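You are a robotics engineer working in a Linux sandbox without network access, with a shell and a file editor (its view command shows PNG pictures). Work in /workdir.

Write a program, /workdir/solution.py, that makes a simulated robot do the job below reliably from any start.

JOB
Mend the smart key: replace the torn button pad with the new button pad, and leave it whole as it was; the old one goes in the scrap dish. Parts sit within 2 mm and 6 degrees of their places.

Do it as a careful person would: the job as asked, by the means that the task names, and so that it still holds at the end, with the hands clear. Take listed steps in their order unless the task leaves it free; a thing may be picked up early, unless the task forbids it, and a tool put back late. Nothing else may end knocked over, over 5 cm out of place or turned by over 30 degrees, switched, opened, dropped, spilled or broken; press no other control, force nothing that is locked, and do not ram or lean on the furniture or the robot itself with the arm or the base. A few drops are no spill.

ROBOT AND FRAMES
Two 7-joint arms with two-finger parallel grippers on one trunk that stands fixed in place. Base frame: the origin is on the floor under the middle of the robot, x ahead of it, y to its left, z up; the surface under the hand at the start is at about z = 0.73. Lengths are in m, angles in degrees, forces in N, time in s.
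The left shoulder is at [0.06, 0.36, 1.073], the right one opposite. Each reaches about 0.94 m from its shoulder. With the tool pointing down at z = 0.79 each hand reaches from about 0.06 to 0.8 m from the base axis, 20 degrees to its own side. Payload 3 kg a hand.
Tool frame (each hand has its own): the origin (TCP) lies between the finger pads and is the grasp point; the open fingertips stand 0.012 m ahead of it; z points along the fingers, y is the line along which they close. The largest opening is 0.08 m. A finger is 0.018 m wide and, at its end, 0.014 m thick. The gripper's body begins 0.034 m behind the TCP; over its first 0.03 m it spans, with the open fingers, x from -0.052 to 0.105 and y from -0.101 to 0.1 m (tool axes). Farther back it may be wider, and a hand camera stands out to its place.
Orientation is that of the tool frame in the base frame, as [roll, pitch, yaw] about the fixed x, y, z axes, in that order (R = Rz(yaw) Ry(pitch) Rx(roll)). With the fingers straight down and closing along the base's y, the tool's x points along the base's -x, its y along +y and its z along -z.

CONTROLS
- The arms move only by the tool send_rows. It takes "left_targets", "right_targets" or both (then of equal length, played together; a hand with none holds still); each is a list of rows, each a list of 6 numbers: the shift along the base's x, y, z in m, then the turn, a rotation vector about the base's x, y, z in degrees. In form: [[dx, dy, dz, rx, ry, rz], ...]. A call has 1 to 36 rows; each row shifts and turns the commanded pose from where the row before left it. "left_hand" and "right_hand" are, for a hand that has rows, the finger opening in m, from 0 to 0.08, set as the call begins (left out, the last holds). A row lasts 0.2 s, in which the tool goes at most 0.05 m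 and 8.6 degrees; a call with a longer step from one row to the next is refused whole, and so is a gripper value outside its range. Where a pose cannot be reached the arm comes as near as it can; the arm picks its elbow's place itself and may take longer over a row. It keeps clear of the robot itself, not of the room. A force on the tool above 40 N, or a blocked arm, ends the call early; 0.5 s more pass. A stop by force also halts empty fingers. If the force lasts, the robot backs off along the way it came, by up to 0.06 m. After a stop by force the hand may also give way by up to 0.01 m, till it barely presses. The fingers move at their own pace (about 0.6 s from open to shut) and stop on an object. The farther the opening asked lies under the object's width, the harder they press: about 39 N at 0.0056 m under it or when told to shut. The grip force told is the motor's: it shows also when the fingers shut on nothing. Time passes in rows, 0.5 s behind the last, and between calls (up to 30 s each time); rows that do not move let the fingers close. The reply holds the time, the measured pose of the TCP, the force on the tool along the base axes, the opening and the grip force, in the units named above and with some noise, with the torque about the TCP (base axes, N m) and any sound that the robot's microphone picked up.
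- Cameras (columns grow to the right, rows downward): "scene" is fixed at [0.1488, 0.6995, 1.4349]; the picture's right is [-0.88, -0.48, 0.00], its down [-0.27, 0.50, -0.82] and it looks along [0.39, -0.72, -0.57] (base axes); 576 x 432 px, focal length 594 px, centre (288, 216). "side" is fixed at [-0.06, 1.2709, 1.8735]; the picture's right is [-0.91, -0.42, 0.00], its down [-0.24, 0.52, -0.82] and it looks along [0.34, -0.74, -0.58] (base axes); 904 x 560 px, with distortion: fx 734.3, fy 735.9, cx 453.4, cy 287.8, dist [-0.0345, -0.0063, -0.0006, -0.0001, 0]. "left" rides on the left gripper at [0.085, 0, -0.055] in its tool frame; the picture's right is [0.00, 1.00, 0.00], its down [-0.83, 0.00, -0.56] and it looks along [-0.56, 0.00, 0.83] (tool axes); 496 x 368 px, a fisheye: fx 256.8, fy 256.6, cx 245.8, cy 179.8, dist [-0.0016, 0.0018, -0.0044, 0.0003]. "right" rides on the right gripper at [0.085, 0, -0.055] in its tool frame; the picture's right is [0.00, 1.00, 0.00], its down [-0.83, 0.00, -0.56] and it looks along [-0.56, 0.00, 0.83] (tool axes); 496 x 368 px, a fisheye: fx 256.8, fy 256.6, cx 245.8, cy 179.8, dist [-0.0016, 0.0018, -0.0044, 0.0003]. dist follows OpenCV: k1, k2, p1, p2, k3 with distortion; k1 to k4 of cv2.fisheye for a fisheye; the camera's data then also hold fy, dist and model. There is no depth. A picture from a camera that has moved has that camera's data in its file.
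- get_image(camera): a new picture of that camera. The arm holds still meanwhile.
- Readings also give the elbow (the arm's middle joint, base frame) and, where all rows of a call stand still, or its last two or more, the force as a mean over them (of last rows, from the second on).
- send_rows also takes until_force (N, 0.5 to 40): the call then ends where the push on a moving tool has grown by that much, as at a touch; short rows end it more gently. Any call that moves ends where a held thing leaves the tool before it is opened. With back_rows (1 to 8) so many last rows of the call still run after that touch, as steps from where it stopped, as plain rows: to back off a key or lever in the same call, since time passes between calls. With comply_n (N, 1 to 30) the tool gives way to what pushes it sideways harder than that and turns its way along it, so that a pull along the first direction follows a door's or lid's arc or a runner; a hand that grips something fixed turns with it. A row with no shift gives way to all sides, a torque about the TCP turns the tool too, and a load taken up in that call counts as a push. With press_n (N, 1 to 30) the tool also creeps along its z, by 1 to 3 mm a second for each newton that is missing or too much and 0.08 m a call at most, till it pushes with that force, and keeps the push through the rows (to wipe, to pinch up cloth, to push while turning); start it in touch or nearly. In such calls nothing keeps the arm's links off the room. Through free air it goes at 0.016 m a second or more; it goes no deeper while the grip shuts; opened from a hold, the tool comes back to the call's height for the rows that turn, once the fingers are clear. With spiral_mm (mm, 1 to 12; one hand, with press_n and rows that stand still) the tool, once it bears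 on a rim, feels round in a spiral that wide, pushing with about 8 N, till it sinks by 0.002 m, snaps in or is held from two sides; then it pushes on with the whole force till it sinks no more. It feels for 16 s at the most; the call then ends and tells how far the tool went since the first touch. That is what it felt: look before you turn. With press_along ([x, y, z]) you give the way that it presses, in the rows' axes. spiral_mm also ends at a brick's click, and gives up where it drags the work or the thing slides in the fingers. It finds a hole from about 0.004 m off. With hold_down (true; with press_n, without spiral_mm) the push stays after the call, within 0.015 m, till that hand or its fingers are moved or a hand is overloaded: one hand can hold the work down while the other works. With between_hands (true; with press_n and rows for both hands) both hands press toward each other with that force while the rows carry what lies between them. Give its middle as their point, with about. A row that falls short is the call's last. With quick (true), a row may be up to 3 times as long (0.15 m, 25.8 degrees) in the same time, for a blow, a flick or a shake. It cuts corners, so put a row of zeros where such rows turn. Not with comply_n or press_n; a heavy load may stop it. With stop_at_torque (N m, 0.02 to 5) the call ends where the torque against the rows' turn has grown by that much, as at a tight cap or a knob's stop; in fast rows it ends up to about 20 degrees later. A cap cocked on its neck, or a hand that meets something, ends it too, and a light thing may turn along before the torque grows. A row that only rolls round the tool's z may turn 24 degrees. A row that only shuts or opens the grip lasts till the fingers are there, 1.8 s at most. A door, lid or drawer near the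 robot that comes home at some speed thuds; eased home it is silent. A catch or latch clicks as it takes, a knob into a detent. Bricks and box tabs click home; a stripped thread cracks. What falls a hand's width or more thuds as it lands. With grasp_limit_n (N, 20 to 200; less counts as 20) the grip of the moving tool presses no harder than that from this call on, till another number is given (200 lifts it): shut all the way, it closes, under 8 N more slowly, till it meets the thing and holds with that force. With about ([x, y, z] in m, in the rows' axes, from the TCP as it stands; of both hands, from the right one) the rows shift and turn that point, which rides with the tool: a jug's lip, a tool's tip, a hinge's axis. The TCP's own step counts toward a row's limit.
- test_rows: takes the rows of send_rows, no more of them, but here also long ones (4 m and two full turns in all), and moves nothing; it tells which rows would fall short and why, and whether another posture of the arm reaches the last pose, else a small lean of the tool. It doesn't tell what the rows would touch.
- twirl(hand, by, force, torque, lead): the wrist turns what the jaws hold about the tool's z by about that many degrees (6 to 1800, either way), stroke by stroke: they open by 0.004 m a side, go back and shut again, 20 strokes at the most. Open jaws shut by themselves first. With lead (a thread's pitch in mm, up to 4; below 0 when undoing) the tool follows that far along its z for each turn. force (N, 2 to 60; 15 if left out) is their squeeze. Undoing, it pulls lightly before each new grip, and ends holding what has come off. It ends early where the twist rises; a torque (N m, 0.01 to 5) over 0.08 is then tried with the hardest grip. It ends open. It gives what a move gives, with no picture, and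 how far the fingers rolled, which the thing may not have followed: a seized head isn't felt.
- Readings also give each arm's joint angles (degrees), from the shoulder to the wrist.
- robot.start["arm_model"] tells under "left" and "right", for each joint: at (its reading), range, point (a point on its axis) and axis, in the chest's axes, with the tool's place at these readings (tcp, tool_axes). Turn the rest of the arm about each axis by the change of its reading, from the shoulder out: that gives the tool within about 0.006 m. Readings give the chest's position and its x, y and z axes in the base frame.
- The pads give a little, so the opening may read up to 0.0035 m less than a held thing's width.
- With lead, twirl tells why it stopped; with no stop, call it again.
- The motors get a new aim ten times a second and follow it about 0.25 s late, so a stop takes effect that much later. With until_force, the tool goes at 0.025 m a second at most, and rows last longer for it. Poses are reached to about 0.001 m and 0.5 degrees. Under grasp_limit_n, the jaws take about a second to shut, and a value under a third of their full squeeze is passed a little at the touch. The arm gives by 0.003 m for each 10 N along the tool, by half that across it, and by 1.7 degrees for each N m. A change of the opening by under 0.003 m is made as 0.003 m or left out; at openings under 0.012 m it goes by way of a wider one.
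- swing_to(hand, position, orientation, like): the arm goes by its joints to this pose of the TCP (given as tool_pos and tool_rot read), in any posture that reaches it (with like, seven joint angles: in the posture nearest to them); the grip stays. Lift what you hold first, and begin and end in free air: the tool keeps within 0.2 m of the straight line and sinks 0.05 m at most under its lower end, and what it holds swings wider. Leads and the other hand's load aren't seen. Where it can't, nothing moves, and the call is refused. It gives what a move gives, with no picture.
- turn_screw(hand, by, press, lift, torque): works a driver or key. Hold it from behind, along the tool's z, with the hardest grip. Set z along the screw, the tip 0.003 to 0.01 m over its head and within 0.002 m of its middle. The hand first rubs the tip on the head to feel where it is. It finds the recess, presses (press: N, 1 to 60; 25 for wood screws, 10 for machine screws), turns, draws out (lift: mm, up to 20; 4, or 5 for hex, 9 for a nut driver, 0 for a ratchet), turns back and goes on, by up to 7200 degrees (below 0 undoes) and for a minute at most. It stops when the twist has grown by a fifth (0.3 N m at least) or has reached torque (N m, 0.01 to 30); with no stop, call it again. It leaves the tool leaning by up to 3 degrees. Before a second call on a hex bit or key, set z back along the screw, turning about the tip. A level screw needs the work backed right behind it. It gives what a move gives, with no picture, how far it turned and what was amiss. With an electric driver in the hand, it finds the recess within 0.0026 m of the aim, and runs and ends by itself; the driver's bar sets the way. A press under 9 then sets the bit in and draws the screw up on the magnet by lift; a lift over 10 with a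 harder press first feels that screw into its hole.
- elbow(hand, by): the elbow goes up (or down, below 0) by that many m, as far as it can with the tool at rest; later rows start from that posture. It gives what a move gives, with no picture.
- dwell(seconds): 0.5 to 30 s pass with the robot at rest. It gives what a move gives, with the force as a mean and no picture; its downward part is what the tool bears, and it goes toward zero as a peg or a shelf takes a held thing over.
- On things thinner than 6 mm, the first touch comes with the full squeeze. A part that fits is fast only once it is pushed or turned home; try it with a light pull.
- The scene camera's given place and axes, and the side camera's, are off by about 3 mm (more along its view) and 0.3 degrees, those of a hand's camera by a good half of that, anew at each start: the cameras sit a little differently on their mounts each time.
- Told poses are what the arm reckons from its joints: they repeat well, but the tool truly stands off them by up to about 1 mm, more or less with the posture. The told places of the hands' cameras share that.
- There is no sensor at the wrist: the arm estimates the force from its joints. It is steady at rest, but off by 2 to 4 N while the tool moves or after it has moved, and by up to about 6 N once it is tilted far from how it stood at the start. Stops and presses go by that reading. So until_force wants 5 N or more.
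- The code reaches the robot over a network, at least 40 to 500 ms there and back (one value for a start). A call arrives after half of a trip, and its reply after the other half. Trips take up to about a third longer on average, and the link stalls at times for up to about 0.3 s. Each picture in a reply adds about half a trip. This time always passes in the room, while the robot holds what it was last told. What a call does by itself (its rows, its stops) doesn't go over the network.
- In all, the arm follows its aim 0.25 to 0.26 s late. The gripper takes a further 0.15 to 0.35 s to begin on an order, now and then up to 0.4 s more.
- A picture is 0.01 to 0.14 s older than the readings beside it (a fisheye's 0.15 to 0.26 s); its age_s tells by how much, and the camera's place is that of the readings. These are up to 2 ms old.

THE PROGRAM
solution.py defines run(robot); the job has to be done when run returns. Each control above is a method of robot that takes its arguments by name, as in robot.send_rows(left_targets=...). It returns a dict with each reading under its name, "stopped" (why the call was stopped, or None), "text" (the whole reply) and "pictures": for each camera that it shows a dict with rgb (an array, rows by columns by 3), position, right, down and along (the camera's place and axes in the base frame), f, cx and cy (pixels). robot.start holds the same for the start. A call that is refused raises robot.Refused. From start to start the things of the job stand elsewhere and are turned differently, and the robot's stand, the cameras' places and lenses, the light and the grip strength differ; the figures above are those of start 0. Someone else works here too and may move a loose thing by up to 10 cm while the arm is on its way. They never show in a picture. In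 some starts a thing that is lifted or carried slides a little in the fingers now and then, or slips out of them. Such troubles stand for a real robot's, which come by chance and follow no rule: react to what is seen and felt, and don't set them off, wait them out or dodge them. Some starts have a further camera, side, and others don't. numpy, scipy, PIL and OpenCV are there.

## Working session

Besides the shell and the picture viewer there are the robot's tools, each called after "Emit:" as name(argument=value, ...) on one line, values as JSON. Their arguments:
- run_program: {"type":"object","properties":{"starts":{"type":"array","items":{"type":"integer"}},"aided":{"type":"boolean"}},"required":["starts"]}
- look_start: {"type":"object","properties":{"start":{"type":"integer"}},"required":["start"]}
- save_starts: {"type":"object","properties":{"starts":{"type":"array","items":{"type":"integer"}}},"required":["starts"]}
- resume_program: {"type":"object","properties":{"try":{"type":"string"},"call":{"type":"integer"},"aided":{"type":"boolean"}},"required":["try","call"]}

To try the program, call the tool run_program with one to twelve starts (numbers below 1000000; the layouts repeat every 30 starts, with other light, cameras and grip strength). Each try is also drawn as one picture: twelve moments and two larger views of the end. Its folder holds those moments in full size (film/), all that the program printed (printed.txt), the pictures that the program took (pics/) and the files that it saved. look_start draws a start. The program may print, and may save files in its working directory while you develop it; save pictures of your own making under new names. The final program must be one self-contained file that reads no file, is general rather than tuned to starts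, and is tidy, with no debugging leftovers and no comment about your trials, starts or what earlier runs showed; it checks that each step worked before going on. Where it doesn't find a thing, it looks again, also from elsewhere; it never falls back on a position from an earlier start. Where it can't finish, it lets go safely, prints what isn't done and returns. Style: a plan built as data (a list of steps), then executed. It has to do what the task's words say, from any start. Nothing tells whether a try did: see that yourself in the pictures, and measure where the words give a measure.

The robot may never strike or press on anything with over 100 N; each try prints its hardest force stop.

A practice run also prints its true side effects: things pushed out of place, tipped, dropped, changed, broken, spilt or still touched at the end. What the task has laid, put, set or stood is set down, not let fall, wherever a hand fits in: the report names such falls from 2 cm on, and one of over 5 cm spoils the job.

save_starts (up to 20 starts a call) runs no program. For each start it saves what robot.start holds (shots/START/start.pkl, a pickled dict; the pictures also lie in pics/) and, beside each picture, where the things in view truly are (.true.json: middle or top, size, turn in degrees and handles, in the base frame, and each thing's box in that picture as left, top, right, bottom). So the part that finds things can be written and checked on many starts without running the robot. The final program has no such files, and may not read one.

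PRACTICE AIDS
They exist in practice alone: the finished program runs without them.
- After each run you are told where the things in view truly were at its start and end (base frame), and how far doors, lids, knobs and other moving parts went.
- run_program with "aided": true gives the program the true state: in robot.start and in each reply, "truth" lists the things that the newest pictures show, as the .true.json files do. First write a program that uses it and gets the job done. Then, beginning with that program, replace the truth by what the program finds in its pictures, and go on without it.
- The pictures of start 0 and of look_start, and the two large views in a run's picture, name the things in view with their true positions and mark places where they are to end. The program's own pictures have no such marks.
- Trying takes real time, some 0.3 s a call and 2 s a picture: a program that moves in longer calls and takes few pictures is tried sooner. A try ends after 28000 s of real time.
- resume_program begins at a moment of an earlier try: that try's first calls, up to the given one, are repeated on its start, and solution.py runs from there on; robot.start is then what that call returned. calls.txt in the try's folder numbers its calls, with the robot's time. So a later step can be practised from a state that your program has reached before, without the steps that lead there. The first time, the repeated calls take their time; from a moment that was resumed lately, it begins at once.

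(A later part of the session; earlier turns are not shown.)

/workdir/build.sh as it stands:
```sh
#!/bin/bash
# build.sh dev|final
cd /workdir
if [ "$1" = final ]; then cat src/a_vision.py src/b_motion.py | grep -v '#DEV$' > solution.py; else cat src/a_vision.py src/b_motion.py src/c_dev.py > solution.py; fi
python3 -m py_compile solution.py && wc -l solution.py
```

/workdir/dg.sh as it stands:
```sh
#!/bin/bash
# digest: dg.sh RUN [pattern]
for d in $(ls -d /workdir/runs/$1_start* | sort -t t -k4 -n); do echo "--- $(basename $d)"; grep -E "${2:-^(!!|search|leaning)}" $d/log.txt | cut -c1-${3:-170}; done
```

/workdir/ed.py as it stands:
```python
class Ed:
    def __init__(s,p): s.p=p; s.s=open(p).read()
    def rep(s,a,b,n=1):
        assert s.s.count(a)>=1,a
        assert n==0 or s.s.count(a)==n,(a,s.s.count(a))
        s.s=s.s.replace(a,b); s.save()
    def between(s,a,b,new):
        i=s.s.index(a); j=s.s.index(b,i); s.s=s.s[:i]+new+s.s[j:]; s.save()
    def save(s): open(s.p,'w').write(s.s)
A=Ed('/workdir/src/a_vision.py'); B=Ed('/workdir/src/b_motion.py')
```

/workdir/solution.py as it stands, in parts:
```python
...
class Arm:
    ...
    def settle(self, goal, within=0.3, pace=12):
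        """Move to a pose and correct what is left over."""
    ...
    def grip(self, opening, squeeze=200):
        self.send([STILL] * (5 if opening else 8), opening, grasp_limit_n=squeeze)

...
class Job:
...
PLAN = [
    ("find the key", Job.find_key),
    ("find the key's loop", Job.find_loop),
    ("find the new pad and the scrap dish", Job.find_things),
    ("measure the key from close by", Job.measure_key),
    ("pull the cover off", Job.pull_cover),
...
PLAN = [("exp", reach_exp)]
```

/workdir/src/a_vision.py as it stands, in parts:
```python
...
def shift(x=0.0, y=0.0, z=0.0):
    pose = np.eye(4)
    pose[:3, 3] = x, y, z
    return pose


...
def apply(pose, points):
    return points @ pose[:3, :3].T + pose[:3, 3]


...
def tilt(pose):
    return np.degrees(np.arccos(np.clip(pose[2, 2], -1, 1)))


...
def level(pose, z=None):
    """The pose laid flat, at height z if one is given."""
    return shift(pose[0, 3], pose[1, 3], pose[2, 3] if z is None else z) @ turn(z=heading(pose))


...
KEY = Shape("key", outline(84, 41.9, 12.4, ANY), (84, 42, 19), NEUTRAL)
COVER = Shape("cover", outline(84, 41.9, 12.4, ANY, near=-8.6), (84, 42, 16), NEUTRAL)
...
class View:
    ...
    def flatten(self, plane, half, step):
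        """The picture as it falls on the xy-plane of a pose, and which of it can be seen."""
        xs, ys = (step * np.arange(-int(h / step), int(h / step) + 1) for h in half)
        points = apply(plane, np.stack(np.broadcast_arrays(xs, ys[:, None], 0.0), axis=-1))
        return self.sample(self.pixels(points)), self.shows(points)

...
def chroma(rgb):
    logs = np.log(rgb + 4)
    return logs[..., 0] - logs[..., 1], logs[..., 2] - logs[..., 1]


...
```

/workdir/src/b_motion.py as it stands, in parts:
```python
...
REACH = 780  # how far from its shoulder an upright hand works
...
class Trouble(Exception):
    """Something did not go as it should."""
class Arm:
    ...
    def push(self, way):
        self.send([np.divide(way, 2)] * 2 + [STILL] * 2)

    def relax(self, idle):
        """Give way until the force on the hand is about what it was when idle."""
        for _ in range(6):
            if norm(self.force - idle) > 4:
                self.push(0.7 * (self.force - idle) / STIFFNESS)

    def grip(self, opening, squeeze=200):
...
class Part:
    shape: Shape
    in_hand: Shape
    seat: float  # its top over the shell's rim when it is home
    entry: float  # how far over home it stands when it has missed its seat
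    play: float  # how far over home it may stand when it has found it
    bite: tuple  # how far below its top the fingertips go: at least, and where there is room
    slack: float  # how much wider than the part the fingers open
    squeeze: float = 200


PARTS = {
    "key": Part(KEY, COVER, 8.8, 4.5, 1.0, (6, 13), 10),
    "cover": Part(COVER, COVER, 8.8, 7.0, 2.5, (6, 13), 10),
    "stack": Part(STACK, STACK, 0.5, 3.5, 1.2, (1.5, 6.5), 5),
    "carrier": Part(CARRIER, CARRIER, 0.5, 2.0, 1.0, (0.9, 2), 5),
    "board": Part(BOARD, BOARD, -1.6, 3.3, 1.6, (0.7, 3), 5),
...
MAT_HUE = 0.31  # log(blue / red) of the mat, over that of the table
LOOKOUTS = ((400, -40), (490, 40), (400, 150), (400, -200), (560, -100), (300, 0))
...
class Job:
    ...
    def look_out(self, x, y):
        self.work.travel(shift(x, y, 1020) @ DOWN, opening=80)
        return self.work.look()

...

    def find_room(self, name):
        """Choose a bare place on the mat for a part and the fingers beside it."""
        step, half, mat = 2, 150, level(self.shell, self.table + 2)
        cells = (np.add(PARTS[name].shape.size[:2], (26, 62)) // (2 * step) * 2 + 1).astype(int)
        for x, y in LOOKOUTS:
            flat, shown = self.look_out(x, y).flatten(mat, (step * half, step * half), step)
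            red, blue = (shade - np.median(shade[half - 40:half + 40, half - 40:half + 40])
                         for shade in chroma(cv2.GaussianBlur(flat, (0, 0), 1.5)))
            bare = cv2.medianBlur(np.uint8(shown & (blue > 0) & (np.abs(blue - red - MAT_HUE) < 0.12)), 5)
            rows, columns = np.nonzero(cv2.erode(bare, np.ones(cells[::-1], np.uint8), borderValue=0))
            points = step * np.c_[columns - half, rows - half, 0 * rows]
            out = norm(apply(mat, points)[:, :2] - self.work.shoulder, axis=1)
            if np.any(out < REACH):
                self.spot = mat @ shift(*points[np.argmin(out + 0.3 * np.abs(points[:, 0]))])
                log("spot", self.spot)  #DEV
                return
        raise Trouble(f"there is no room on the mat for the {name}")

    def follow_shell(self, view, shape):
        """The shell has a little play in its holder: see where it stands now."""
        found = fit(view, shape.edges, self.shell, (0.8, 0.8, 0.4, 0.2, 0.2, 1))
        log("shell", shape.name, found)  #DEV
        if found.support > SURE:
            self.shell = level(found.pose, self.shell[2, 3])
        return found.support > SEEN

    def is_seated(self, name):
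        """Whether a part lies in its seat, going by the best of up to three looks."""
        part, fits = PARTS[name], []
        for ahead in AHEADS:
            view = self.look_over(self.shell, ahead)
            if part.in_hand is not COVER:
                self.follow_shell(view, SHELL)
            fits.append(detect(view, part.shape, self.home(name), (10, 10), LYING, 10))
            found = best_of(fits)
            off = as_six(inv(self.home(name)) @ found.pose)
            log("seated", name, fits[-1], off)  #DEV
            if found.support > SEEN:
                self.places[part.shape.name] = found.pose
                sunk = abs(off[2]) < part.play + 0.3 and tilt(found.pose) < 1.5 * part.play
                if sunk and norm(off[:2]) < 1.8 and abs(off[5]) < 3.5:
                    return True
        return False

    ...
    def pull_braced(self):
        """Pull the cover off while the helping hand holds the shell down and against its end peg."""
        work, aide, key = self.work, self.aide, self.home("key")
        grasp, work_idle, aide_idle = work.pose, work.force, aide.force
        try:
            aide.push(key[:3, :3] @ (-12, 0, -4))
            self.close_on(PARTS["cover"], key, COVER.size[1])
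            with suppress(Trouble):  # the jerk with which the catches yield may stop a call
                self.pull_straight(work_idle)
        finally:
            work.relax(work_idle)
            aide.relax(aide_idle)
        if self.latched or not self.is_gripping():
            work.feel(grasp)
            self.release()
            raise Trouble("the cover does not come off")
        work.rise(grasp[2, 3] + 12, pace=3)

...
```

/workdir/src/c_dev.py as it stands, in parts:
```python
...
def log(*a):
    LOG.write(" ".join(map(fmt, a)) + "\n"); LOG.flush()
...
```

```bash
cd /workdir && python3 - <<'P'
exec(open('/workdir/ed.py').read())
B.rep('''                sunk = abs(off[2]) < part.play + 0.3 and tilt(found.pose) < 1.5 * part.play
                if sunk and norm(off[:2]) < 1.8 and abs(off[5]) < 3.5:
''','''                sunk = abs(off[2]) < part.play + 0.3 and tilt(found.pose) < part.rock
                if sunk and norm(off[:2]) < 1.8 and abs(off[5]) < 3.5:
''')
B.rep('''    squeeze: float = 200

''','''    squeeze: float = 200
    rock: float = 3.5  # how far it may seem tilted in its seat

''')
B.rep('"key": Part(KEY, COVER, 8.8, 4.5, 1.0, (6, 13), 10),','"key": Part(KEY, COVER, 8.8, 4.5, 1.0, (6, 13), 10, rock=1.5),')
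B.rep('''            aide.push(key[:3, :3] @ (-12, 0, -4))
''','''            for _ in range(6):
                if norm(aide.force - aide_idle) < 19:
                    aide.push(key[:3, :3] @ (-3, 0, -1))
''')
B.between('    def find_room(self, name):','    def follow_shell(','''    def find_room(self, name):
        """Choose a bare place on the mat for a part and the fingers beside it, a tight one if need be."""
        step, half, mat = 2, 150, level(self.shell, self.table + 2)
        for margins, (x, y) in product(((26, 62), (8, 48)), LOOKOUTS):
            flat, shown = self.look_out(x, y).flatten(mat, (step * half, step * half), step)
            red, blue = (shade - np.median(shade[half - 40:half + 40, half - 40:half + 40])
                         for shade in chroma(cv2.GaussianBlur(flat, (0, 0), 1.5)))
            bare = cv2.medianBlur(np.uint8(shown & (blue > 0) & (np.abs(blue - red - MAT_HUE) < 0.12)), 5)
            cells = (np.add(PARTS[name].shape.size[:2], margins) // (2 * step) * 2 + 1).astype(int)
            rows, columns = np.nonzero(cv2.erode(bare, np.ones(cells[::-1], np.uint8), borderValue=0))
            points = step * np.c_[columns - half, rows - half, 0 * rows]
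            out = norm(apply(mat, points)[:, :2] - self.work.shoulder, axis=1)
            if np.any(out < REACH):
                costs = np.where(out < REACH, out + 0.3 * np.abs(points[:, 0]), np.inf)
                self.spot = mat @ shift(*points[np.argmin(costs)])
                log("spot", self.spot, margins)  #DEV
                return
        raise Trouble(f"there is no room on the mat for the {name}")

''')
P
./build.sh dev; awk 'length>110' src/b_motion.py | grep -v '#DEV$'; sed -n '/^bite stack/,/^!! the stack/p' runs/070_start84/log.txt | tail -32 | cut -c1-200
```

```text
1221 solution.py
      #250 r n14 [399.6, -39.9, 1020.4] F [1.00 0.70 0.00] g 79.9/0  
   #251 pic right t450
spot [565.7, 44.6, 731.8, 90.5, 0.0, 0.0]
      #252 r n14 [494.8, 92.6, 1019.4] F [-0.80 0.10 -0.40] g 60.1/0  
      #253 r n8 [493.6, 92.3, 787.2] F [-0.90 -0.40 -0.60] g 60.1/0  
      #254 r n1 [493.7, 92.4, 787.5] F [-0.90 -0.30 -0.70] g 60.1/0  
   #255 pic right t457
close carrier [494.5, 42.3, 736.2, 90.2, -0.1, 0.2]@0.99
      #256 r n2 [493.5, 92.5, 795.0] F [0.60 1.00 -1.80] g 60.1/0  
      #257 r n3 [494.8, 42.0, 796.2] F [1.10 0.90 0.70] g 39.9/0  
      #258 r n9 [494.5, 42.5, 751.7] F [1.30 -0.80 -1.20] g 39.9/0  
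      #259 r n2 [494.6, 42.4, 751.6] F [1.30 -0.80 -1.30] g 39.9/0  
      #260 r n10 [494.4, 41.9, 744.6] F [0.50 1.30 0.50] g 39.9/0 TOUCH 
bite stack [0.44, 0.11, 4.08] 1.50
      #261 r n8 [494.5, 41.9, 744.6] F [0.90 1.10 0.30] g 34.3/21  
      #262 r n9 [494.6, 42.2, 782.4] F [-0.60 0.20 -1.20] g 34.3/21  
      #263 r n7 [564.4, 4.8, 781.9] F [1.00 1.20 -1.00] g 34.3/21  
      #264 r n9 [565.3, -109.6, 781.6] F [0.30 1.50 -0.80] g 34.0/22  
      #265 r n2 [565.3, -109.5, 781.6] F [1.20 1.60 -0.50] g 34.0/21  
   #266 pic right t479 circuit board[565, -99, 763, -90, 3] cell carrier[565, -109, 772, -89, 4] large coin cell[565, -123, 774, -89, 4]
hold carrier firm [3.63, -0.25, -0.03, -0.01, -0.05, 0.58] 0.51 loose [0.09, 0.05, -1.16, -0.06, -4.35, -0.05] 0.88
      #267 r n3 [565.3, -109.3, 778.3] F [-0.10 0.80 0.70] g 34.0/21  
      #268 r n2 [565.8, -109.5, 777.9] F [-0.20 1.00 2.70] g 34.0/21  
      #269 r n2 [565.6, -109.6, 777.7] F [0.80 1.60 3.30] g 34.0/21  
      #270 r n2 [565.3, -109.7, 777.7] F [0.90 0.40 3.90] g 34.0/21  
      #271 r n2 [565.1, -109.5, 777.5] F [1.10 0.00 3.50] g 34.0/21  
      #272 r n8 [565.0, -109.6, 775.0] F [-0.10 -0.30 -0.10] g 34.0/21 TOUCH 
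insert stack [-0.28, 0.25, 2.67, 0.06, -0.11, 0.26]
      #273 r n2 [563.6, -109.0, 776.8] F [0.30 -0.70 -1.80] g 34.0/21  
   #274 pic right t490 cell carrier[564, -109, 768, -89, 6] large coin cell[564, -124, 769, -89, 6]
hold carrier firm [8.27, -0.04, 0.04, -0.02, -0.29, -0.04] 0.49 loose [-0.27, -0.05, 1.04, -0.02, -5.84, 0.01] 0.88
!! the stack does not go into its seat
```

```bash
cd /workdir && cat > src/x_badpull.py <<'P'


_pinch_loop = Job.pinch_loop
BAD = ["slip", "unbraced", "stop"]
def pinch_loop(self):
    mode = BAD.pop() if BAD else None
    log("X mode", mode)
    if mode == "slip":
        self.work.settle(shift(z=6.5) @ self.work.pose @ shift(-8), within=0.5)
    _pinch_loop(self)
    if mode == "unbraced":
        aide, push = self.aide, self.aide.push
        count = [6]
        def no_push(way):
            count[0] -= 1
            if count[0] == 0: del aide.push
        aide.push = no_push
    if mode == "stop":
        raise Trouble("pretend")
Job.pinch_loop = pinch_loop
del PLAN[6:]
P
./build.sh dev && cat src/x_badpull.py >> solution.py
```

```text
1221 solution.py
```

Emit:
run_program(starts=[63,67,84,90], aided=true)

```text
start 63: the program ran to its end; ended at 184 s after 97 calls; force stops 0; side effects: none; picture: runs/072_start63/film.png
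truly, at the start (base frame, m): new button pad middle [0.326, 0.05, 0.747], turned -119.0 degrees; smart key cover middle [0.465, 0.09, 0.763], turned -90.0 degrees; scrap top [0.592, 0.126, 0.734], turned 142.0 degrees; polishing cloth middle [0.507, 0.453, 0.755], its own corners [[0.464, 0.428, 0.748], [0.518, 0.355, 0.733], [0.56, 0.451, 0.733], [0.444, 0.566, 0.733]], 22% lying open; smart key shell middle [0.465, 0.097, 0.757], turned -90.0 degrees; open plastic bag middle [0.8, -0.095, 0.789]; scrap dish middle [0.592, 0.126, 0.74], turned 142.0 degrees; smart key leaflet middle [0.805, 0.279, 0.863], turned -91.0 degrees; small plastic bag middle [0.808, -0.202, 0.744]; small plastic bag middle [0.813, -0.285, 0.744]; pad rest middle [0.326, 0.05, 0.738], turned -119.0 degrees
truly, at the end (base frame, m): new button pad middle [0.326, 0.05, 0.747], turned -119.0 degrees; smart key circuit board middle [0.465, 0.089, 0.761], turned -90.0 degrees; cell carrier middle [0.465, 0.09, 0.763], turned -90.0 degrees; large coin cell middle [0.465, 0.076, 0.765], turned -90.0 degrees; smart key cover middle [0.333, 0.241, 0.74], turned -90.0 degrees; scrap top [0.592, 0.126, 0.734], turned 142.0 degrees; polishing cloth middle [0.507, 0.453, 0.755], its own corners [[0.464, 0.428, 0.748], [0.518, 0.355, 0.733], [0.56, 0.451, 0.733], [0.444, 0.566, 0.733]], 22% lying open; smart key shell middle [0.465, 0.096, 0.757], turned -90.0 degrees; pad rest middle [0.326, 0.05, 0.738], turned -119.0 degrees; scrap dish middle [0.592, 0.126, 0.74], turned 142.0 degrees; care kit case middle [0.45, 0.745, 0.744], turned -90.0 degrees
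pull the cover off: pretend
The key is mended.

start 67: the program ran to its end; ended at 227 s after 115 calls; force stops 0; side effects: none; picture: runs/072_start67/film.png
truly, at the start (base frame, m): new button pad middle [0.516, 0.013, 0.747], turned -80.0 degrees; smart key cover middle [0.615, 0.04, 0.763], turned -90.0 degrees; scrap top [0.74, 0.022, 0.734], turned -76.0 degrees; smart key shell middle [0.615, 0.047, 0.757], turned -90.0 degrees; pad rest middle [0.516, 0.013, 0.738], turned -80.0 degrees; polishing cloth middle [0.657, 0.403, 0.755], its own corners [[0.614, 0.378, 0.748], [0.668, 0.305, 0.733], [0.71, 0.402, 0.733], [0.594, 0.516, 0.733]], 22% lying open
truly, at the end (base frame, m): new button pad middle [0.516, 0.013, 0.747], turned -80.0 degrees; smart key circuit board middle [0.615, 0.04, 0.761], turned -90.0 degrees; cell carrier middle [0.615, 0.039, 0.763], turned -90.0 degrees; large coin cell middle [0.614, 0.025, 0.765], turned -90.0 degrees; smart key cover middle [0.472, 0.197, 0.74], turned -90.0 degrees; scrap top [0.74, 0.022, 0.734], turned -76.0 degrees; polishing cloth middle [0.657, 0.403, 0.755], its own corners [[0.614, 0.378, 0.748], [0.668, 0.305, 0.733], [0.71, 0.402, 0.733], [0.594, 0.516, 0.733]], 22% lying open; pad rest middle [0.516, 0.013, 0.738], turned -80.0 degrees; smart key shell middle [0.615, 0.046, 0.757], turned -90.0 degrees; scrap dish middle [0.74, 0.022, 0.74], turned -76.0 degrees; care kit case middle [0.6, 0.695, 0.744], turned -90.0 degrees
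pull the cover off: pretend
lay the cover on the mat: stopped in row 4 (right hand): the held thing left the tool; the commanded pose is now the measured one
The key is mended.

start 84: the program ran to its end; ended at 176 s after 88 calls; force stops 0; side effects: none; picture: runs/072_start84/film.png
truly, at the start (base frame, m): new button pad middle [0.503, -0.146, 0.747], turned -88.0 degrees; smart key cover middle [0.565, -0.11, 0.763], turned -90.0 degrees; scrap top [0.66, -0.11, 0.734], turned -115.0 degrees; polishing cloth middle [0.607, 0.253, 0.755], its own corners [[0.564, 0.228, 0.748], [0.618, 0.155, 0.733], [0.66, 0.252, 0.733], [0.544, 0.366, 0.733]], 22% lying open; smart key shell middle [0.565, -0.103, 0.757], turned -90.0 degrees; pad rest middle [0.503, -0.146, 0.738], turned -88.0 degrees; scrap dish middle [0.66, -0.11, 0.74], turned -115.0 degrees
truly, at the end (base frame, m): new button pad middle [0.503, -0.146, 0.747], turned -88.0 degrees; smart key cover middle [0.419, 0.04, 0.74], turned -90.0 degrees; scrap top [0.66, -0.11, 0.734], turned -115.0 degrees; smart key shell middle [0.565, -0.104, 0.757], turned -91.0 degrees; polishing cloth middle [0.607, 0.253, 0.755], its own corners [[0.564, 0.228, 0.748], [0.618, 0.155, 0.733], [0.66, 0.252, 0.733], [0.544, 0.366, 0.733]], 22% lying open; pad rest middle [0.503, -0.146, 0.738], turned -88.0 degrees; care kit case middle [0.55, 0.545, 0.744], turned -90.0 degrees; scrap dish middle [0.66, -0.11, 0.74], turned -115.0 degrees
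pull the cover off: pretend
The key is mended.

start 90: the program ran to its end; ended at 156 s after 88 calls; force stops 0; side effects: none; picture: runs/072_start90/film.png
truly, at the start (base frame, m): new button pad middle [0.331, -0.014, 0.747], turned -62.0 degrees; smart key cover middle [0.465, -0.01, 0.763], turned -90.0 degrees; scrap top [0.607, -0.016, 0.734], turned -87.0 degrees; polishing cloth middle [0.507, 0.353, 0.755], its own corners [[0.464, 0.328, 0.748], [0.518, 0.255, 0.733], [0.56, 0.352, 0.733], [0.444, 0.466, 0.733]], 22% lying open; smart key shell middle [0.465, -0.003, 0.757], turned -90.0 degrees; open plastic bag middle [0.8, -0.195, 0.789]; small plastic bag middle [0.808, -0.302, 0.744]; small plastic bag middle [0.813, -0.385, 0.744]; scrap dish middle [0.607, -0.016, 0.74], turned -87.0 degrees; smart key leaflet middle [0.806, 0.136, 0.863], turned -91.0 degrees; pad rest middle [0.331, -0.014, 0.738], turned -62.0 degrees; yellow screwdriver middle [0.795, -0.507, 0.75], turned 92.0 degrees; blue screwdriver middle [0.836, -0.505, 0.749], turned 98.0 degrees
truly, at the end (base frame, m): new button pad middle [0.331, -0.014, 0.747], turned -62.0 degrees; smart key circuit board middle [0.465, -0.01, 0.761], turned -89.0 degrees; cell carrier middle [0.465, -0.01, 0.763], turned -90.0 degrees; large coin cell middle [0.465, -0.024, 0.765], turned -90.0 degrees; smart key cover middle [0.33, 0.141, 0.74], turned -90.0 degrees; scrap top [0.607, -0.016, 0.734], turned -87.0 degrees; pad rest middle [0.331, -0.014, 0.738], turned -62.0 degrees; smart key shell middle [0.465, -0.004, 0.757], turned -89.0 degrees; polishing cloth middle [0.507, 0.353, 0.755], its own corners [[0.464, 0.328, 0.748], [0.518, 0.255, 0.733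], [0.56, 0.352, 0.733], [0.444, 0.466, 0.733]], 22% lying open; care kit case middle [0.45, 0.645, 0.744], turned -90.0 degrees; scrap dish middle [0.607, -0.016, 0.74], turned -87.0 degrees
pull the cover off: pretend
The key is mended.
```

```bash
cd /workdir && ./dg.sh 072 '^(!!|X|seated|pull|insert|==.*lay)' 130
```

```text
--- 072_start63
seated key [464.5, 90.0, 770.4, 89.9, 0.1, -0.1]@0.95 [-0.01, -0.04, 0.27, 0.1, -0.07, 0.06]
X mode stop
!! pretend
seated key [464.6, 89.8, 770.4, 89.7, 0.1, -0.1]@0.93 [-0.16, -0.02, 0.33, 0.07, -0.12, -0.1]
X mode unbraced
pull 0.00 [0.1, 0.0, 0.0] [-0.9, 0.2, 3.0] True
pull 0.60 [0.3, 0.4, -2.6] [-1.4, -0.4, 4.8] True
pull 1.70 [0.7, -0.2, -5.6] [-1.7, 0.0, 7.7] True
pull 2.80 [0.4, -0.1, -7.1] [-2.0, -0.1, 9.2] True
pull 4.10 [0.2, 0.0, -7.1] [-1.8, -0.2, 9.2] True
== lay the cover on the mat
--- 072_start67
seated key [615.2, 40.5, 770.6, 90.1, 0.1, -0.2]@0.93 [0.15, -0.03, -0.02, 0.1, -0.25, -0.07]
X mode stop
!! pretend
seated key [614.7, 39.9, 770.7, 89.7, 0.1, -0.3]@0.93 [-0.58, 0.57, 0.08, 0.05, -0.34, -0.39]
X mode unbraced
pull 0.00 [-0.1, -0.1, 0.2] [-0.4, -1.8, 0.8] True
pull 1.00 [0.9, -0.6, -3.4] [-1.4, -2.3, 3.3] True
pull 3.80 [0.1, -1.3, -0.2] [0.5, -1.5, 1.2] False
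pull 4.80 [-0.1, -1.4, -1.0] [0.5, -1.7, 1.1] False
== lay the cover on the mat
!! stopped in row 4 (right hand): the held thing left the tool; the commanded pose is now the measured one
--- 072_start84
seated key [565.1, -109.7, 770.6, 90.1, 0.0, -0.1]@0.92 [0.15, 0.07, 0.03, 0.05, -0.09, -0.04]
X mode stop
!! pretend
seated key [566.0, -110.1, 770.2, 89.8, 0.1, -0.4]@0.93 [-0.37, -0.84, -0.31, 0.06, -0.37, -0.22]
X mode unbraced
pull 0.00 [-0.1, 0.3, -0.2] [0.1, 1.2, 0.8] True
pull 0.60 [0.1, 0.6, -4.0] [-0.5, 1.3, 3.4] True
pull 4.00 [-1.1, 1.0, 0.8] [0.2, 1.9, 2.3] False
pull 5.00 [-0.9, 1.6, 0.0] [0.3, 1.6, 2.1] False
== lay the cover on the mat
--- 072_start90
seated key [464.3, -8.9, 770.3, 90.1, -0.2, 0.0]@0.99 [0.03, -0.03, 0.02, -0.16, 0.04, -0.02]
X mode stop
!! pretend
seated key [464.4, -8.7, 770.7, 90.6, -0.3, -0.2]@0.94 [0.24, -0.09, 0.41, -0.32, -0.23, 0.53]
X mode unbraced
pull 0.00 [-0.4, 0.2, 0.1] [2.5, 0.8, -0.5] True
pull 0.90 [-0.1, 0.1, -2.9] [1.8, 0.8, 1.3] True
pull 3.30 [-1.0, 1.6, -0.6] [2.4, 0.6, -0.6] False
pull 4.90 [-1.3, 2.3, -1.3] [2.4, 0.3, -0.7] False
== lay the cover on the mat
```

```bash
cd /workdir && cat > src/x_badpull.py <<'P'


_pinch_loop = Job.pinch_loop
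BAD = ["slip", "open"]
def pinch_loop(self):
    mode = BAD.pop() if BAD else None
    log("X mode", mode)
    if mode == "slip":
        self.work.settle(shift(z=7) @ self.work.pose, within=0.5)
    _pinch_loop(self)
    if mode == "open":
        aide, push = self.aide, self.aide.push
        aide.grip(34)
        count = [6]
        def no_push(way):
            count[0] -= 1
            if count[0] == 0: del aide.push
        aide.push = no_push
Job.pinch_loop = pinch_loop
del PLAN[6:]
P
./build.sh dev && cat src/x_badpull.py >> solution.py
```

```text
1221 solution.py
```

Emit:
run_program(starts=[63,67,84,90], aided=true)

```text
start 63: the program ran to its end; ended at 291 s after 149 calls; force stops 0; side effects: none; picture: runs/073_start63/film.png
truly, at the start (base frame, m): new button pad middle [0.326, 0.05, 0.747], turned -119.0 degrees; smart key cover middle [0.465, 0.09, 0.763], turned -90.0 degrees; scrap top [0.592, 0.126, 0.734], turned 142.0 degrees; polishing cloth middle [0.507, 0.453, 0.755], its own corners [[0.464, 0.428, 0.748], [0.518, 0.355, 0.733], [0.56, 0.451, 0.733], [0.444, 0.566, 0.733]], 22% lying open; smart key shell middle [0.465, 0.097, 0.757], turned -90.0 degrees; open plastic bag middle [0.8, -0.095, 0.789]; scrap dish middle [0.592, 0.126, 0.74], turned 142.0 degrees; smart key leaflet middle [0.805, 0.279, 0.863], turned -91.0 degrees; small plastic bag middle [0.808, -0.202, 0.744]; small plastic bag middle [0.813, -0.285, 0.744]; pad rest middle [0.326, 0.05, 0.738], turned -119.0 degrees
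truly, at the end (base frame, m): new button pad middle [0.326, 0.05, 0.747], turned -119.0 degrees; smart key circuit board middle [0.465, 0.089, 0.761], turned -90.0 degrees; cell carrier middle [0.465, 0.089, 0.763], turned -90.0 degrees; large coin cell middle [0.465, 0.075, 0.765], turned -90.0 degrees; smart key cover middle [0.335, 0.243, 0.74], turned -88.0 degrees; scrap top [0.592, 0.126, 0.734], turned 142.0 degrees; polishing cloth middle [0.507, 0.453, 0.755], its own corners [[0.464, 0.428, 0.748], [0.518, 0.355, 0.733], [0.56, 0.451, 0.733], [0.444, 0.566, 0.733]], 22% lying open; smart key shell middle [0.465, 0.096, 0.757], turned -90.0 degrees; pad rest middle [0.326, 0.05, 0.738], turned -119.0 degrees; scrap dish middle [0.592, 0.126, 0.74], turned 142.0 degrees; care kit case middle [0.45, 0.745, 0.744], turned -90.0 degrees
pull the cover off: the cover does not come off
pull the cover off: the cover does not come off
The key is mended.

start 67: the program ran to its end; ended at 203 s after 111 calls; force stops 0; side effects: none; picture: runs/073_start67/film.png
truly, at the start (base frame, m): new button pad middle [0.516, 0.013, 0.747], turned -80.0 degrees; smart key cover middle [0.615, 0.04, 0.763], turned -90.0 degrees; scrap top [0.74, 0.022, 0.734], turned -76.0 degrees; smart key shell middle [0.615, 0.047, 0.757], turned -90.0 degrees; pad rest middle [0.516, 0.013, 0.738], turned -80.0 degrees; polishing cloth middle [0.657, 0.403, 0.755], its own corners [[0.614, 0.378, 0.748], [0.668, 0.305, 0.733], [0.71, 0.402, 0.733], [0.594, 0.516, 0.733]], 22% lying open
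truly, at the end (base frame, m): new button pad middle [0.516, 0.013, 0.747], turned -80.0 degrees; smart key circuit board middle [0.615, 0.04, 0.761], turned -91.0 degrees; cell carrier middle [0.616, 0.039, 0.763], turned -91.0 degrees; large coin cell middle [0.615, 0.025, 0.765], turned -91.0 degrees; smart key cover middle [0.47, 0.193, 0.74], turned -90.0 degrees; scrap top [0.74, 0.022, 0.734], turned -76.0 degrees; polishing cloth middle [0.657, 0.403, 0.755], its own corners [[0.614, 0.378, 0.748], [0.668, 0.305, 0.733], [0.71, 0.402, 0.733], [0.594, 0.516, 0.733]], 22% lying open; pad rest middle [0.516, 0.013, 0.738], turned -80.0 degrees; smart key shell middle [0.615, 0.046, 0.757], turned -91.0 degrees; scrap dish middle [0.74, 0.022, 0.74], turned -76.0 degrees; care kit case middle [0.6, 0.695, 0.744], turned -90.0 degrees
pull the cover off: the cover does not come off
The key is mended.

start 84: the program ran to its end; ended at 213 s after 110 calls; force stops 0; side effects: none; picture: runs/073_start84/film.png
truly, at the start (base frame, m): new button pad middle [0.503, -0.146, 0.747], turned -88.0 degrees; smart key cover middle [0.565, -0.11, 0.763], turned -90.0 degrees; scrap top [0.66, -0.11, 0.734], turned -115.0 degrees; polishing cloth middle [0.607, 0.253, 0.755], its own corners [[0.564, 0.228, 0.748], [0.618, 0.155, 0.733], [0.66, 0.252, 0.733], [0.544, 0.366, 0.733]], 22% lying open; smart key shell middle [0.565, -0.103, 0.757], turned -90.0 degrees; pad rest middle [0.503, -0.146, 0.738], turned -88.0 degrees; scrap dish middle [0.66, -0.11, 0.74], turned -115.0 degrees
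truly, at the end (base frame, m): new button pad middle [0.503, -0.146, 0.747], turned -88.0 degrees; smart key cover middle [0.419, 0.043, 0.74], turned -90.0 degrees; scrap top [0.66, -0.11, 0.734], turned -115.0 degrees; smart key shell middle [0.564, -0.104, 0.757], turned -89.0 degrees; polishing cloth middle [0.607, 0.253, 0.755], its own corners [[0.564, 0.228, 0.748], [0.618, 0.155, 0.733], [0.66, 0.252, 0.733], [0.544, 0.366, 0.733]], 22% lying open; pad rest middle [0.503, -0.146, 0.738], turned -88.0 degrees; care kit case middle [0.55, 0.545, 0.744], turned -90.0 degrees; scrap dish middle [0.66, -0.11, 0.74], turned -115.0 degrees
pull the cover off: the cover does not come off
The key is mended.

start 90: the program ran to its end; ended at 319 s after 177 calls; force stops 0; side effects: none; picture: runs/073_start90/film.png
truly, at the start (base frame, m): new button pad middle [0.331, -0.014, 0.747], turned -62.0 degrees; smart key cover middle [0.465, -0.01, 0.763], turned -90.0 degrees; scrap top [0.607, -0.016, 0.734], turned -87.0 degrees; polishing cloth middle [0.507, 0.353, 0.755], its own corners [[0.464, 0.328, 0.748], [0.518, 0.255, 0.733], [0.56, 0.352, 0.733], [0.444, 0.466, 0.733]], 22% lying open; smart key shell middle [0.465, -0.003, 0.757], turned -90.0 degrees; open plastic bag middle [0.8, -0.195, 0.789]; small plastic bag middle [0.808, -0.302, 0.744]; small plastic bag middle [0.813, -0.385, 0.744]; scrap dish middle [0.607, -0.016, 0.74], turned -87.0 degrees; smart key leaflet middle [0.806, 0.136, 0.863], turned -91.0 degrees; pad rest middle [0.331, -0.014, 0.738], turned -62.0 degrees; yellow screwdriver middle [0.795, -0.507, 0.75], turned 92.0 degrees; blue screwdriver middle [0.836, -0.505, 0.749], turned 98.0 degrees
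truly, at the end (base frame, m): new button pad middle [0.331, -0.014, 0.747], turned -62.0 degrees; smart key circuit board middle [0.465, -0.01, 0.761], turned -90.0 degrees; cell carrier middle [0.465, -0.01, 0.763], turned -90.0 degrees; large coin cell middle [0.465, -0.024, 0.765], turned -90.0 degrees; smart key cover middle [0.33, 0.144, 0.74], turned -90.0 degrees; scrap top [0.607, -0.016, 0.734], turned -87.0 degrees; pad rest middle [0.331, -0.014, 0.738], turned -62.0 degrees; polishing cloth middle [0.507, 0.353, 0.755], its own corners [[0.464, 0.328, 0.748], [0.518, 0.255, 0.733], [0.56, 0.352, 0.733], [0.444, 0.466, 0.733]], 22% lying open; smart key shell middle [0.465, -0.004, 0.757], turned -90.0 degrees; care kit case middle [0.45, 0.645, 0.744], turned -90.0 degrees; scrap dish middle [0.607, -0.016, 0.74], turned -87.0 degrees
pull the cover off: the cover does not come off
pull the cover off: the cover does not come off
lay the cover on the mat: stopped in row 7 (right hand): the held thing left the tool; the commanded pose is now the measured one
The key is mended.
```

```bash
cd /workdir && ./dg.sh 073 '^(!!|X|seated|pull|insert|==.*lay)' 130
```

```text
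--- 073_start63
seated key [464.6, 89.9, 770.3, 89.8, 0.0, -0.2]@0.95 [0.01, 0.02, 0.13, 0.01, -0.2, 0.02]
X mode open
pull 0.00 [0.1, 0.1, 0.0] [-1.3, -1.0, -0.7] True
pull 1.60 [-0.3, 0.5, -0.9] [-1.3, -0.9, -0.6] True
pull 2.80 [0.2, 1.0, -1.2] [-1.3, -0.9, -0.7] True
pull 4.50 [-0.4, 1.3, -1.3] [-1.4, -0.9, -0.6] True
!! the cover does not come off
seated key [464.5, 90.4, 770.6, 89.5, 0.1, -0.1]@0.96 [0.51, 0.16, 0.47, 0.07, -0.08, -0.36]
X mode slip
pull 0.00 [0.3, 0.1, 0.0] [-3.5, 20.0, 13.7] False
pull 0.10 [3.0, -1.5, -4.2] [-3.7, 20.0, 13.7] True
pull 0.20 [2.5, -2.4, -9.9] [-3.7, 20.0, 13.9] True
pull 0.50 [0.0, 0.7, -14.2] [-3.7, 19.6, 14.3] True
!! the cover does not come off
seated key [464.9, 89.2, 770.2, 89.8, 0.1, -0.0]@0.96 [-1.28, -0.42, 0.04, 0.08, -0.04, 0.36]
X mode None
pull 0.00 [1.5, 2.5, -0.2] [-4.9, 18.1, 10.9] True
pull 0.00 [1.2, -1.4, -6.2] [-5.0, 18.5, 11.1] True
pull 0.10 [-2.3, -2.7, -9.1] [-4.9, 18.3, 10.9] True
pull 4.20 [-0.6, 4.4, -0.2] [-4.5, 17.8, 10.8] False
== lay the cover on the mat
--- 073_start67
seated key [614.9, 40.4, 770.8, 90.1, -0.1, -0.2]@0.94 [0.01, 0.44, 0.25, -0.05, -0.16, -0.02]
X mode open
pull 0.00 [-0.2, -0.2, 0.1] [-0.7, -0.3, 1.9] True
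pull 1.40 [-0.2, 0.3, -0.7] [-0.7, -0.3, 1.9] True
pull 3.30 [-0.1, 0.3, -0.6] [-0.7, -0.3, 1.9] True
pull 4.80 [0.2, 0.7, -0.7] [-0.7, -0.3, 1.9] True
!! the cover does not come off
seated key [615.4, 40.3, 770.4, 90.9, 0.1, -0.2]@0.92 [-0.15, -0.42, -0.15, 0.11, -0.2, 0.79]
X mode slip
pull 0.00 [0.6, 0.4, 1.9] [-5.8, 18.2, 10.3] False
pull 1.60 [0.8, 0.3, -0.7] [-5.9, 18.1, 10.3] False
pull 2.70 [0.4, -0.6, -1.8] [-5.9, 18.2, 10.4] False
pull 4.70 [-0.2, -0.7, -1.4] [-5.7, 18.0, 10.3] False
== lay the cover on the mat
--- 073_start84
seated key [565.2, -109.6, 770.8, 90.1, -0.1, 0.0]@0.92 [0.21, 0.32, -0.01, -0.12, 0.02, -0.02]
X mode open
pull 0.00 [0.9, -0.2, 0.9] [-0.6, 1.4, -0.3] True
pull 0.70 [1.2, 0.5, 0.2] [-0.6, 1.4, -0.3] True
pull 2.30 [-0.5, 0.2, -0.7] [-0.5, 1.4, -0.3] True
pull 4.00 [0.2, -0.4, -0.1] [-0.6, 1.4, -0.3] True
pull 5.80 [-0.6, 0.0, 0.0] [-0.6, 1.3, -0.3] True
!! the cover does not come off
seated key [565.4, -110.2, 770.6, 89.7, -0.1, -0.1]@0.94 [-0.59, -0.19, -0.17, -0.08, -0.1, -0.41]
X mode slip
pull 0.00 [-0.2, -2.1, 1.0] [-7.3, 17.4, 9.6] True
pull 0.00 [-1.6, 0.5, -1.3] [-7.3, 17.1, 9.6] True
pull 3.40 [-1.2, -1.4, -1.4] [-7.1, 17.1, 9.5] False
pull 4.50 [0.0, 0.9, -0.2] [-7.1, 17.0, 9.4] False
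== lay the cover on the mat
--- 073_start90
seated key [464.3, -8.9, 770.3, 90.0, -0.2, -0.0]@0.96 [0.15, 0.01, 0.05, -0.25, -0.05, -0.11]
X mode open
pull 0.00 [0.2, 0.0, 0.1] [2.9, -0.5, 1.6] True
pull 1.50 [-0.2, -0.1, -0.5] [2.9, -0.5, 1.7] True
pull 2.70 [0.1, -0.2, -0.7] [2.9, -0.5, 1.7] True
pull 4.40 [0.0, 0.5, -0.5] [2.9, -0.4, 1.7] True
!! the cover does not come off
seated key [464.2, -8.5, 770.6, 90.1, -0.1, -0.2]@0.98 [0.45, 0.1, 0.4, -0.08, -0.17, 0.1]
X mode slip
pull 0.00 [1.4, 0.6, -0.6] [0.0, 20.7, 9.8] False
pull 0.00 [0.2, 0.5, -5.1] [-0.2, 20.6, 9.9] True
pull 0.10 [0.9, -1.6, -11.3] [-0.4, 20.8, 10.0] True
pull 0.50 [3.0, 0.7, -14.4] [-0.5, 20.5, 10.5] True
pull 2.60 [-2.4, -1.8, -15.8] [-0.3, 19.1, 11.1] True
!! the cover does not come off
seated key [465.1, -8.9, 770.5, 90.7, -0.3, -0.2]@0.96 [-0.42, -0.92, 0.24, -0.32, -0.17, 0.61]
X mode None
pull 0.00 [1.3, -0.7, -0.4] [-2.1, 17.5, 9.1] True
pull 0.00 [1.8, -1.8, -6.9] [-2.4, 17.6, 9.3] True
pull 0.10 [-1.3, -1.4, -10.4] [-2.1, 17.4, 9.2] True
pull 5.90 [1.6, 1.0, 1.2] [-1.9, 17.1, 9.1] False
== lay the cover on the mat
!! stopped in row 7 (right hand): the held thing left the tool; the commanded pose is now the measured one
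```

```bash
cd /workdir && ./build.sh final && cp solution.py final_v8.py && cp src/b_motion.py old_b_motion_v8.py && grep -nE 'log\(|spy|#DEV|truth|pickle|open\(' solution.py | grep -v 'np.log(' ; awk 'length>110' solution.py; python3 -m pyflakes solution.py 2>&1 | head
```

```text
1146 solution.py
110:    tint: tuple  # bounds of log(red / green) and of log(blue / green) on the top face
503:MAT_HUE = 0.31  # log(blue / red) of the mat, over that of the table
python3.13: No module named pyflakes
```

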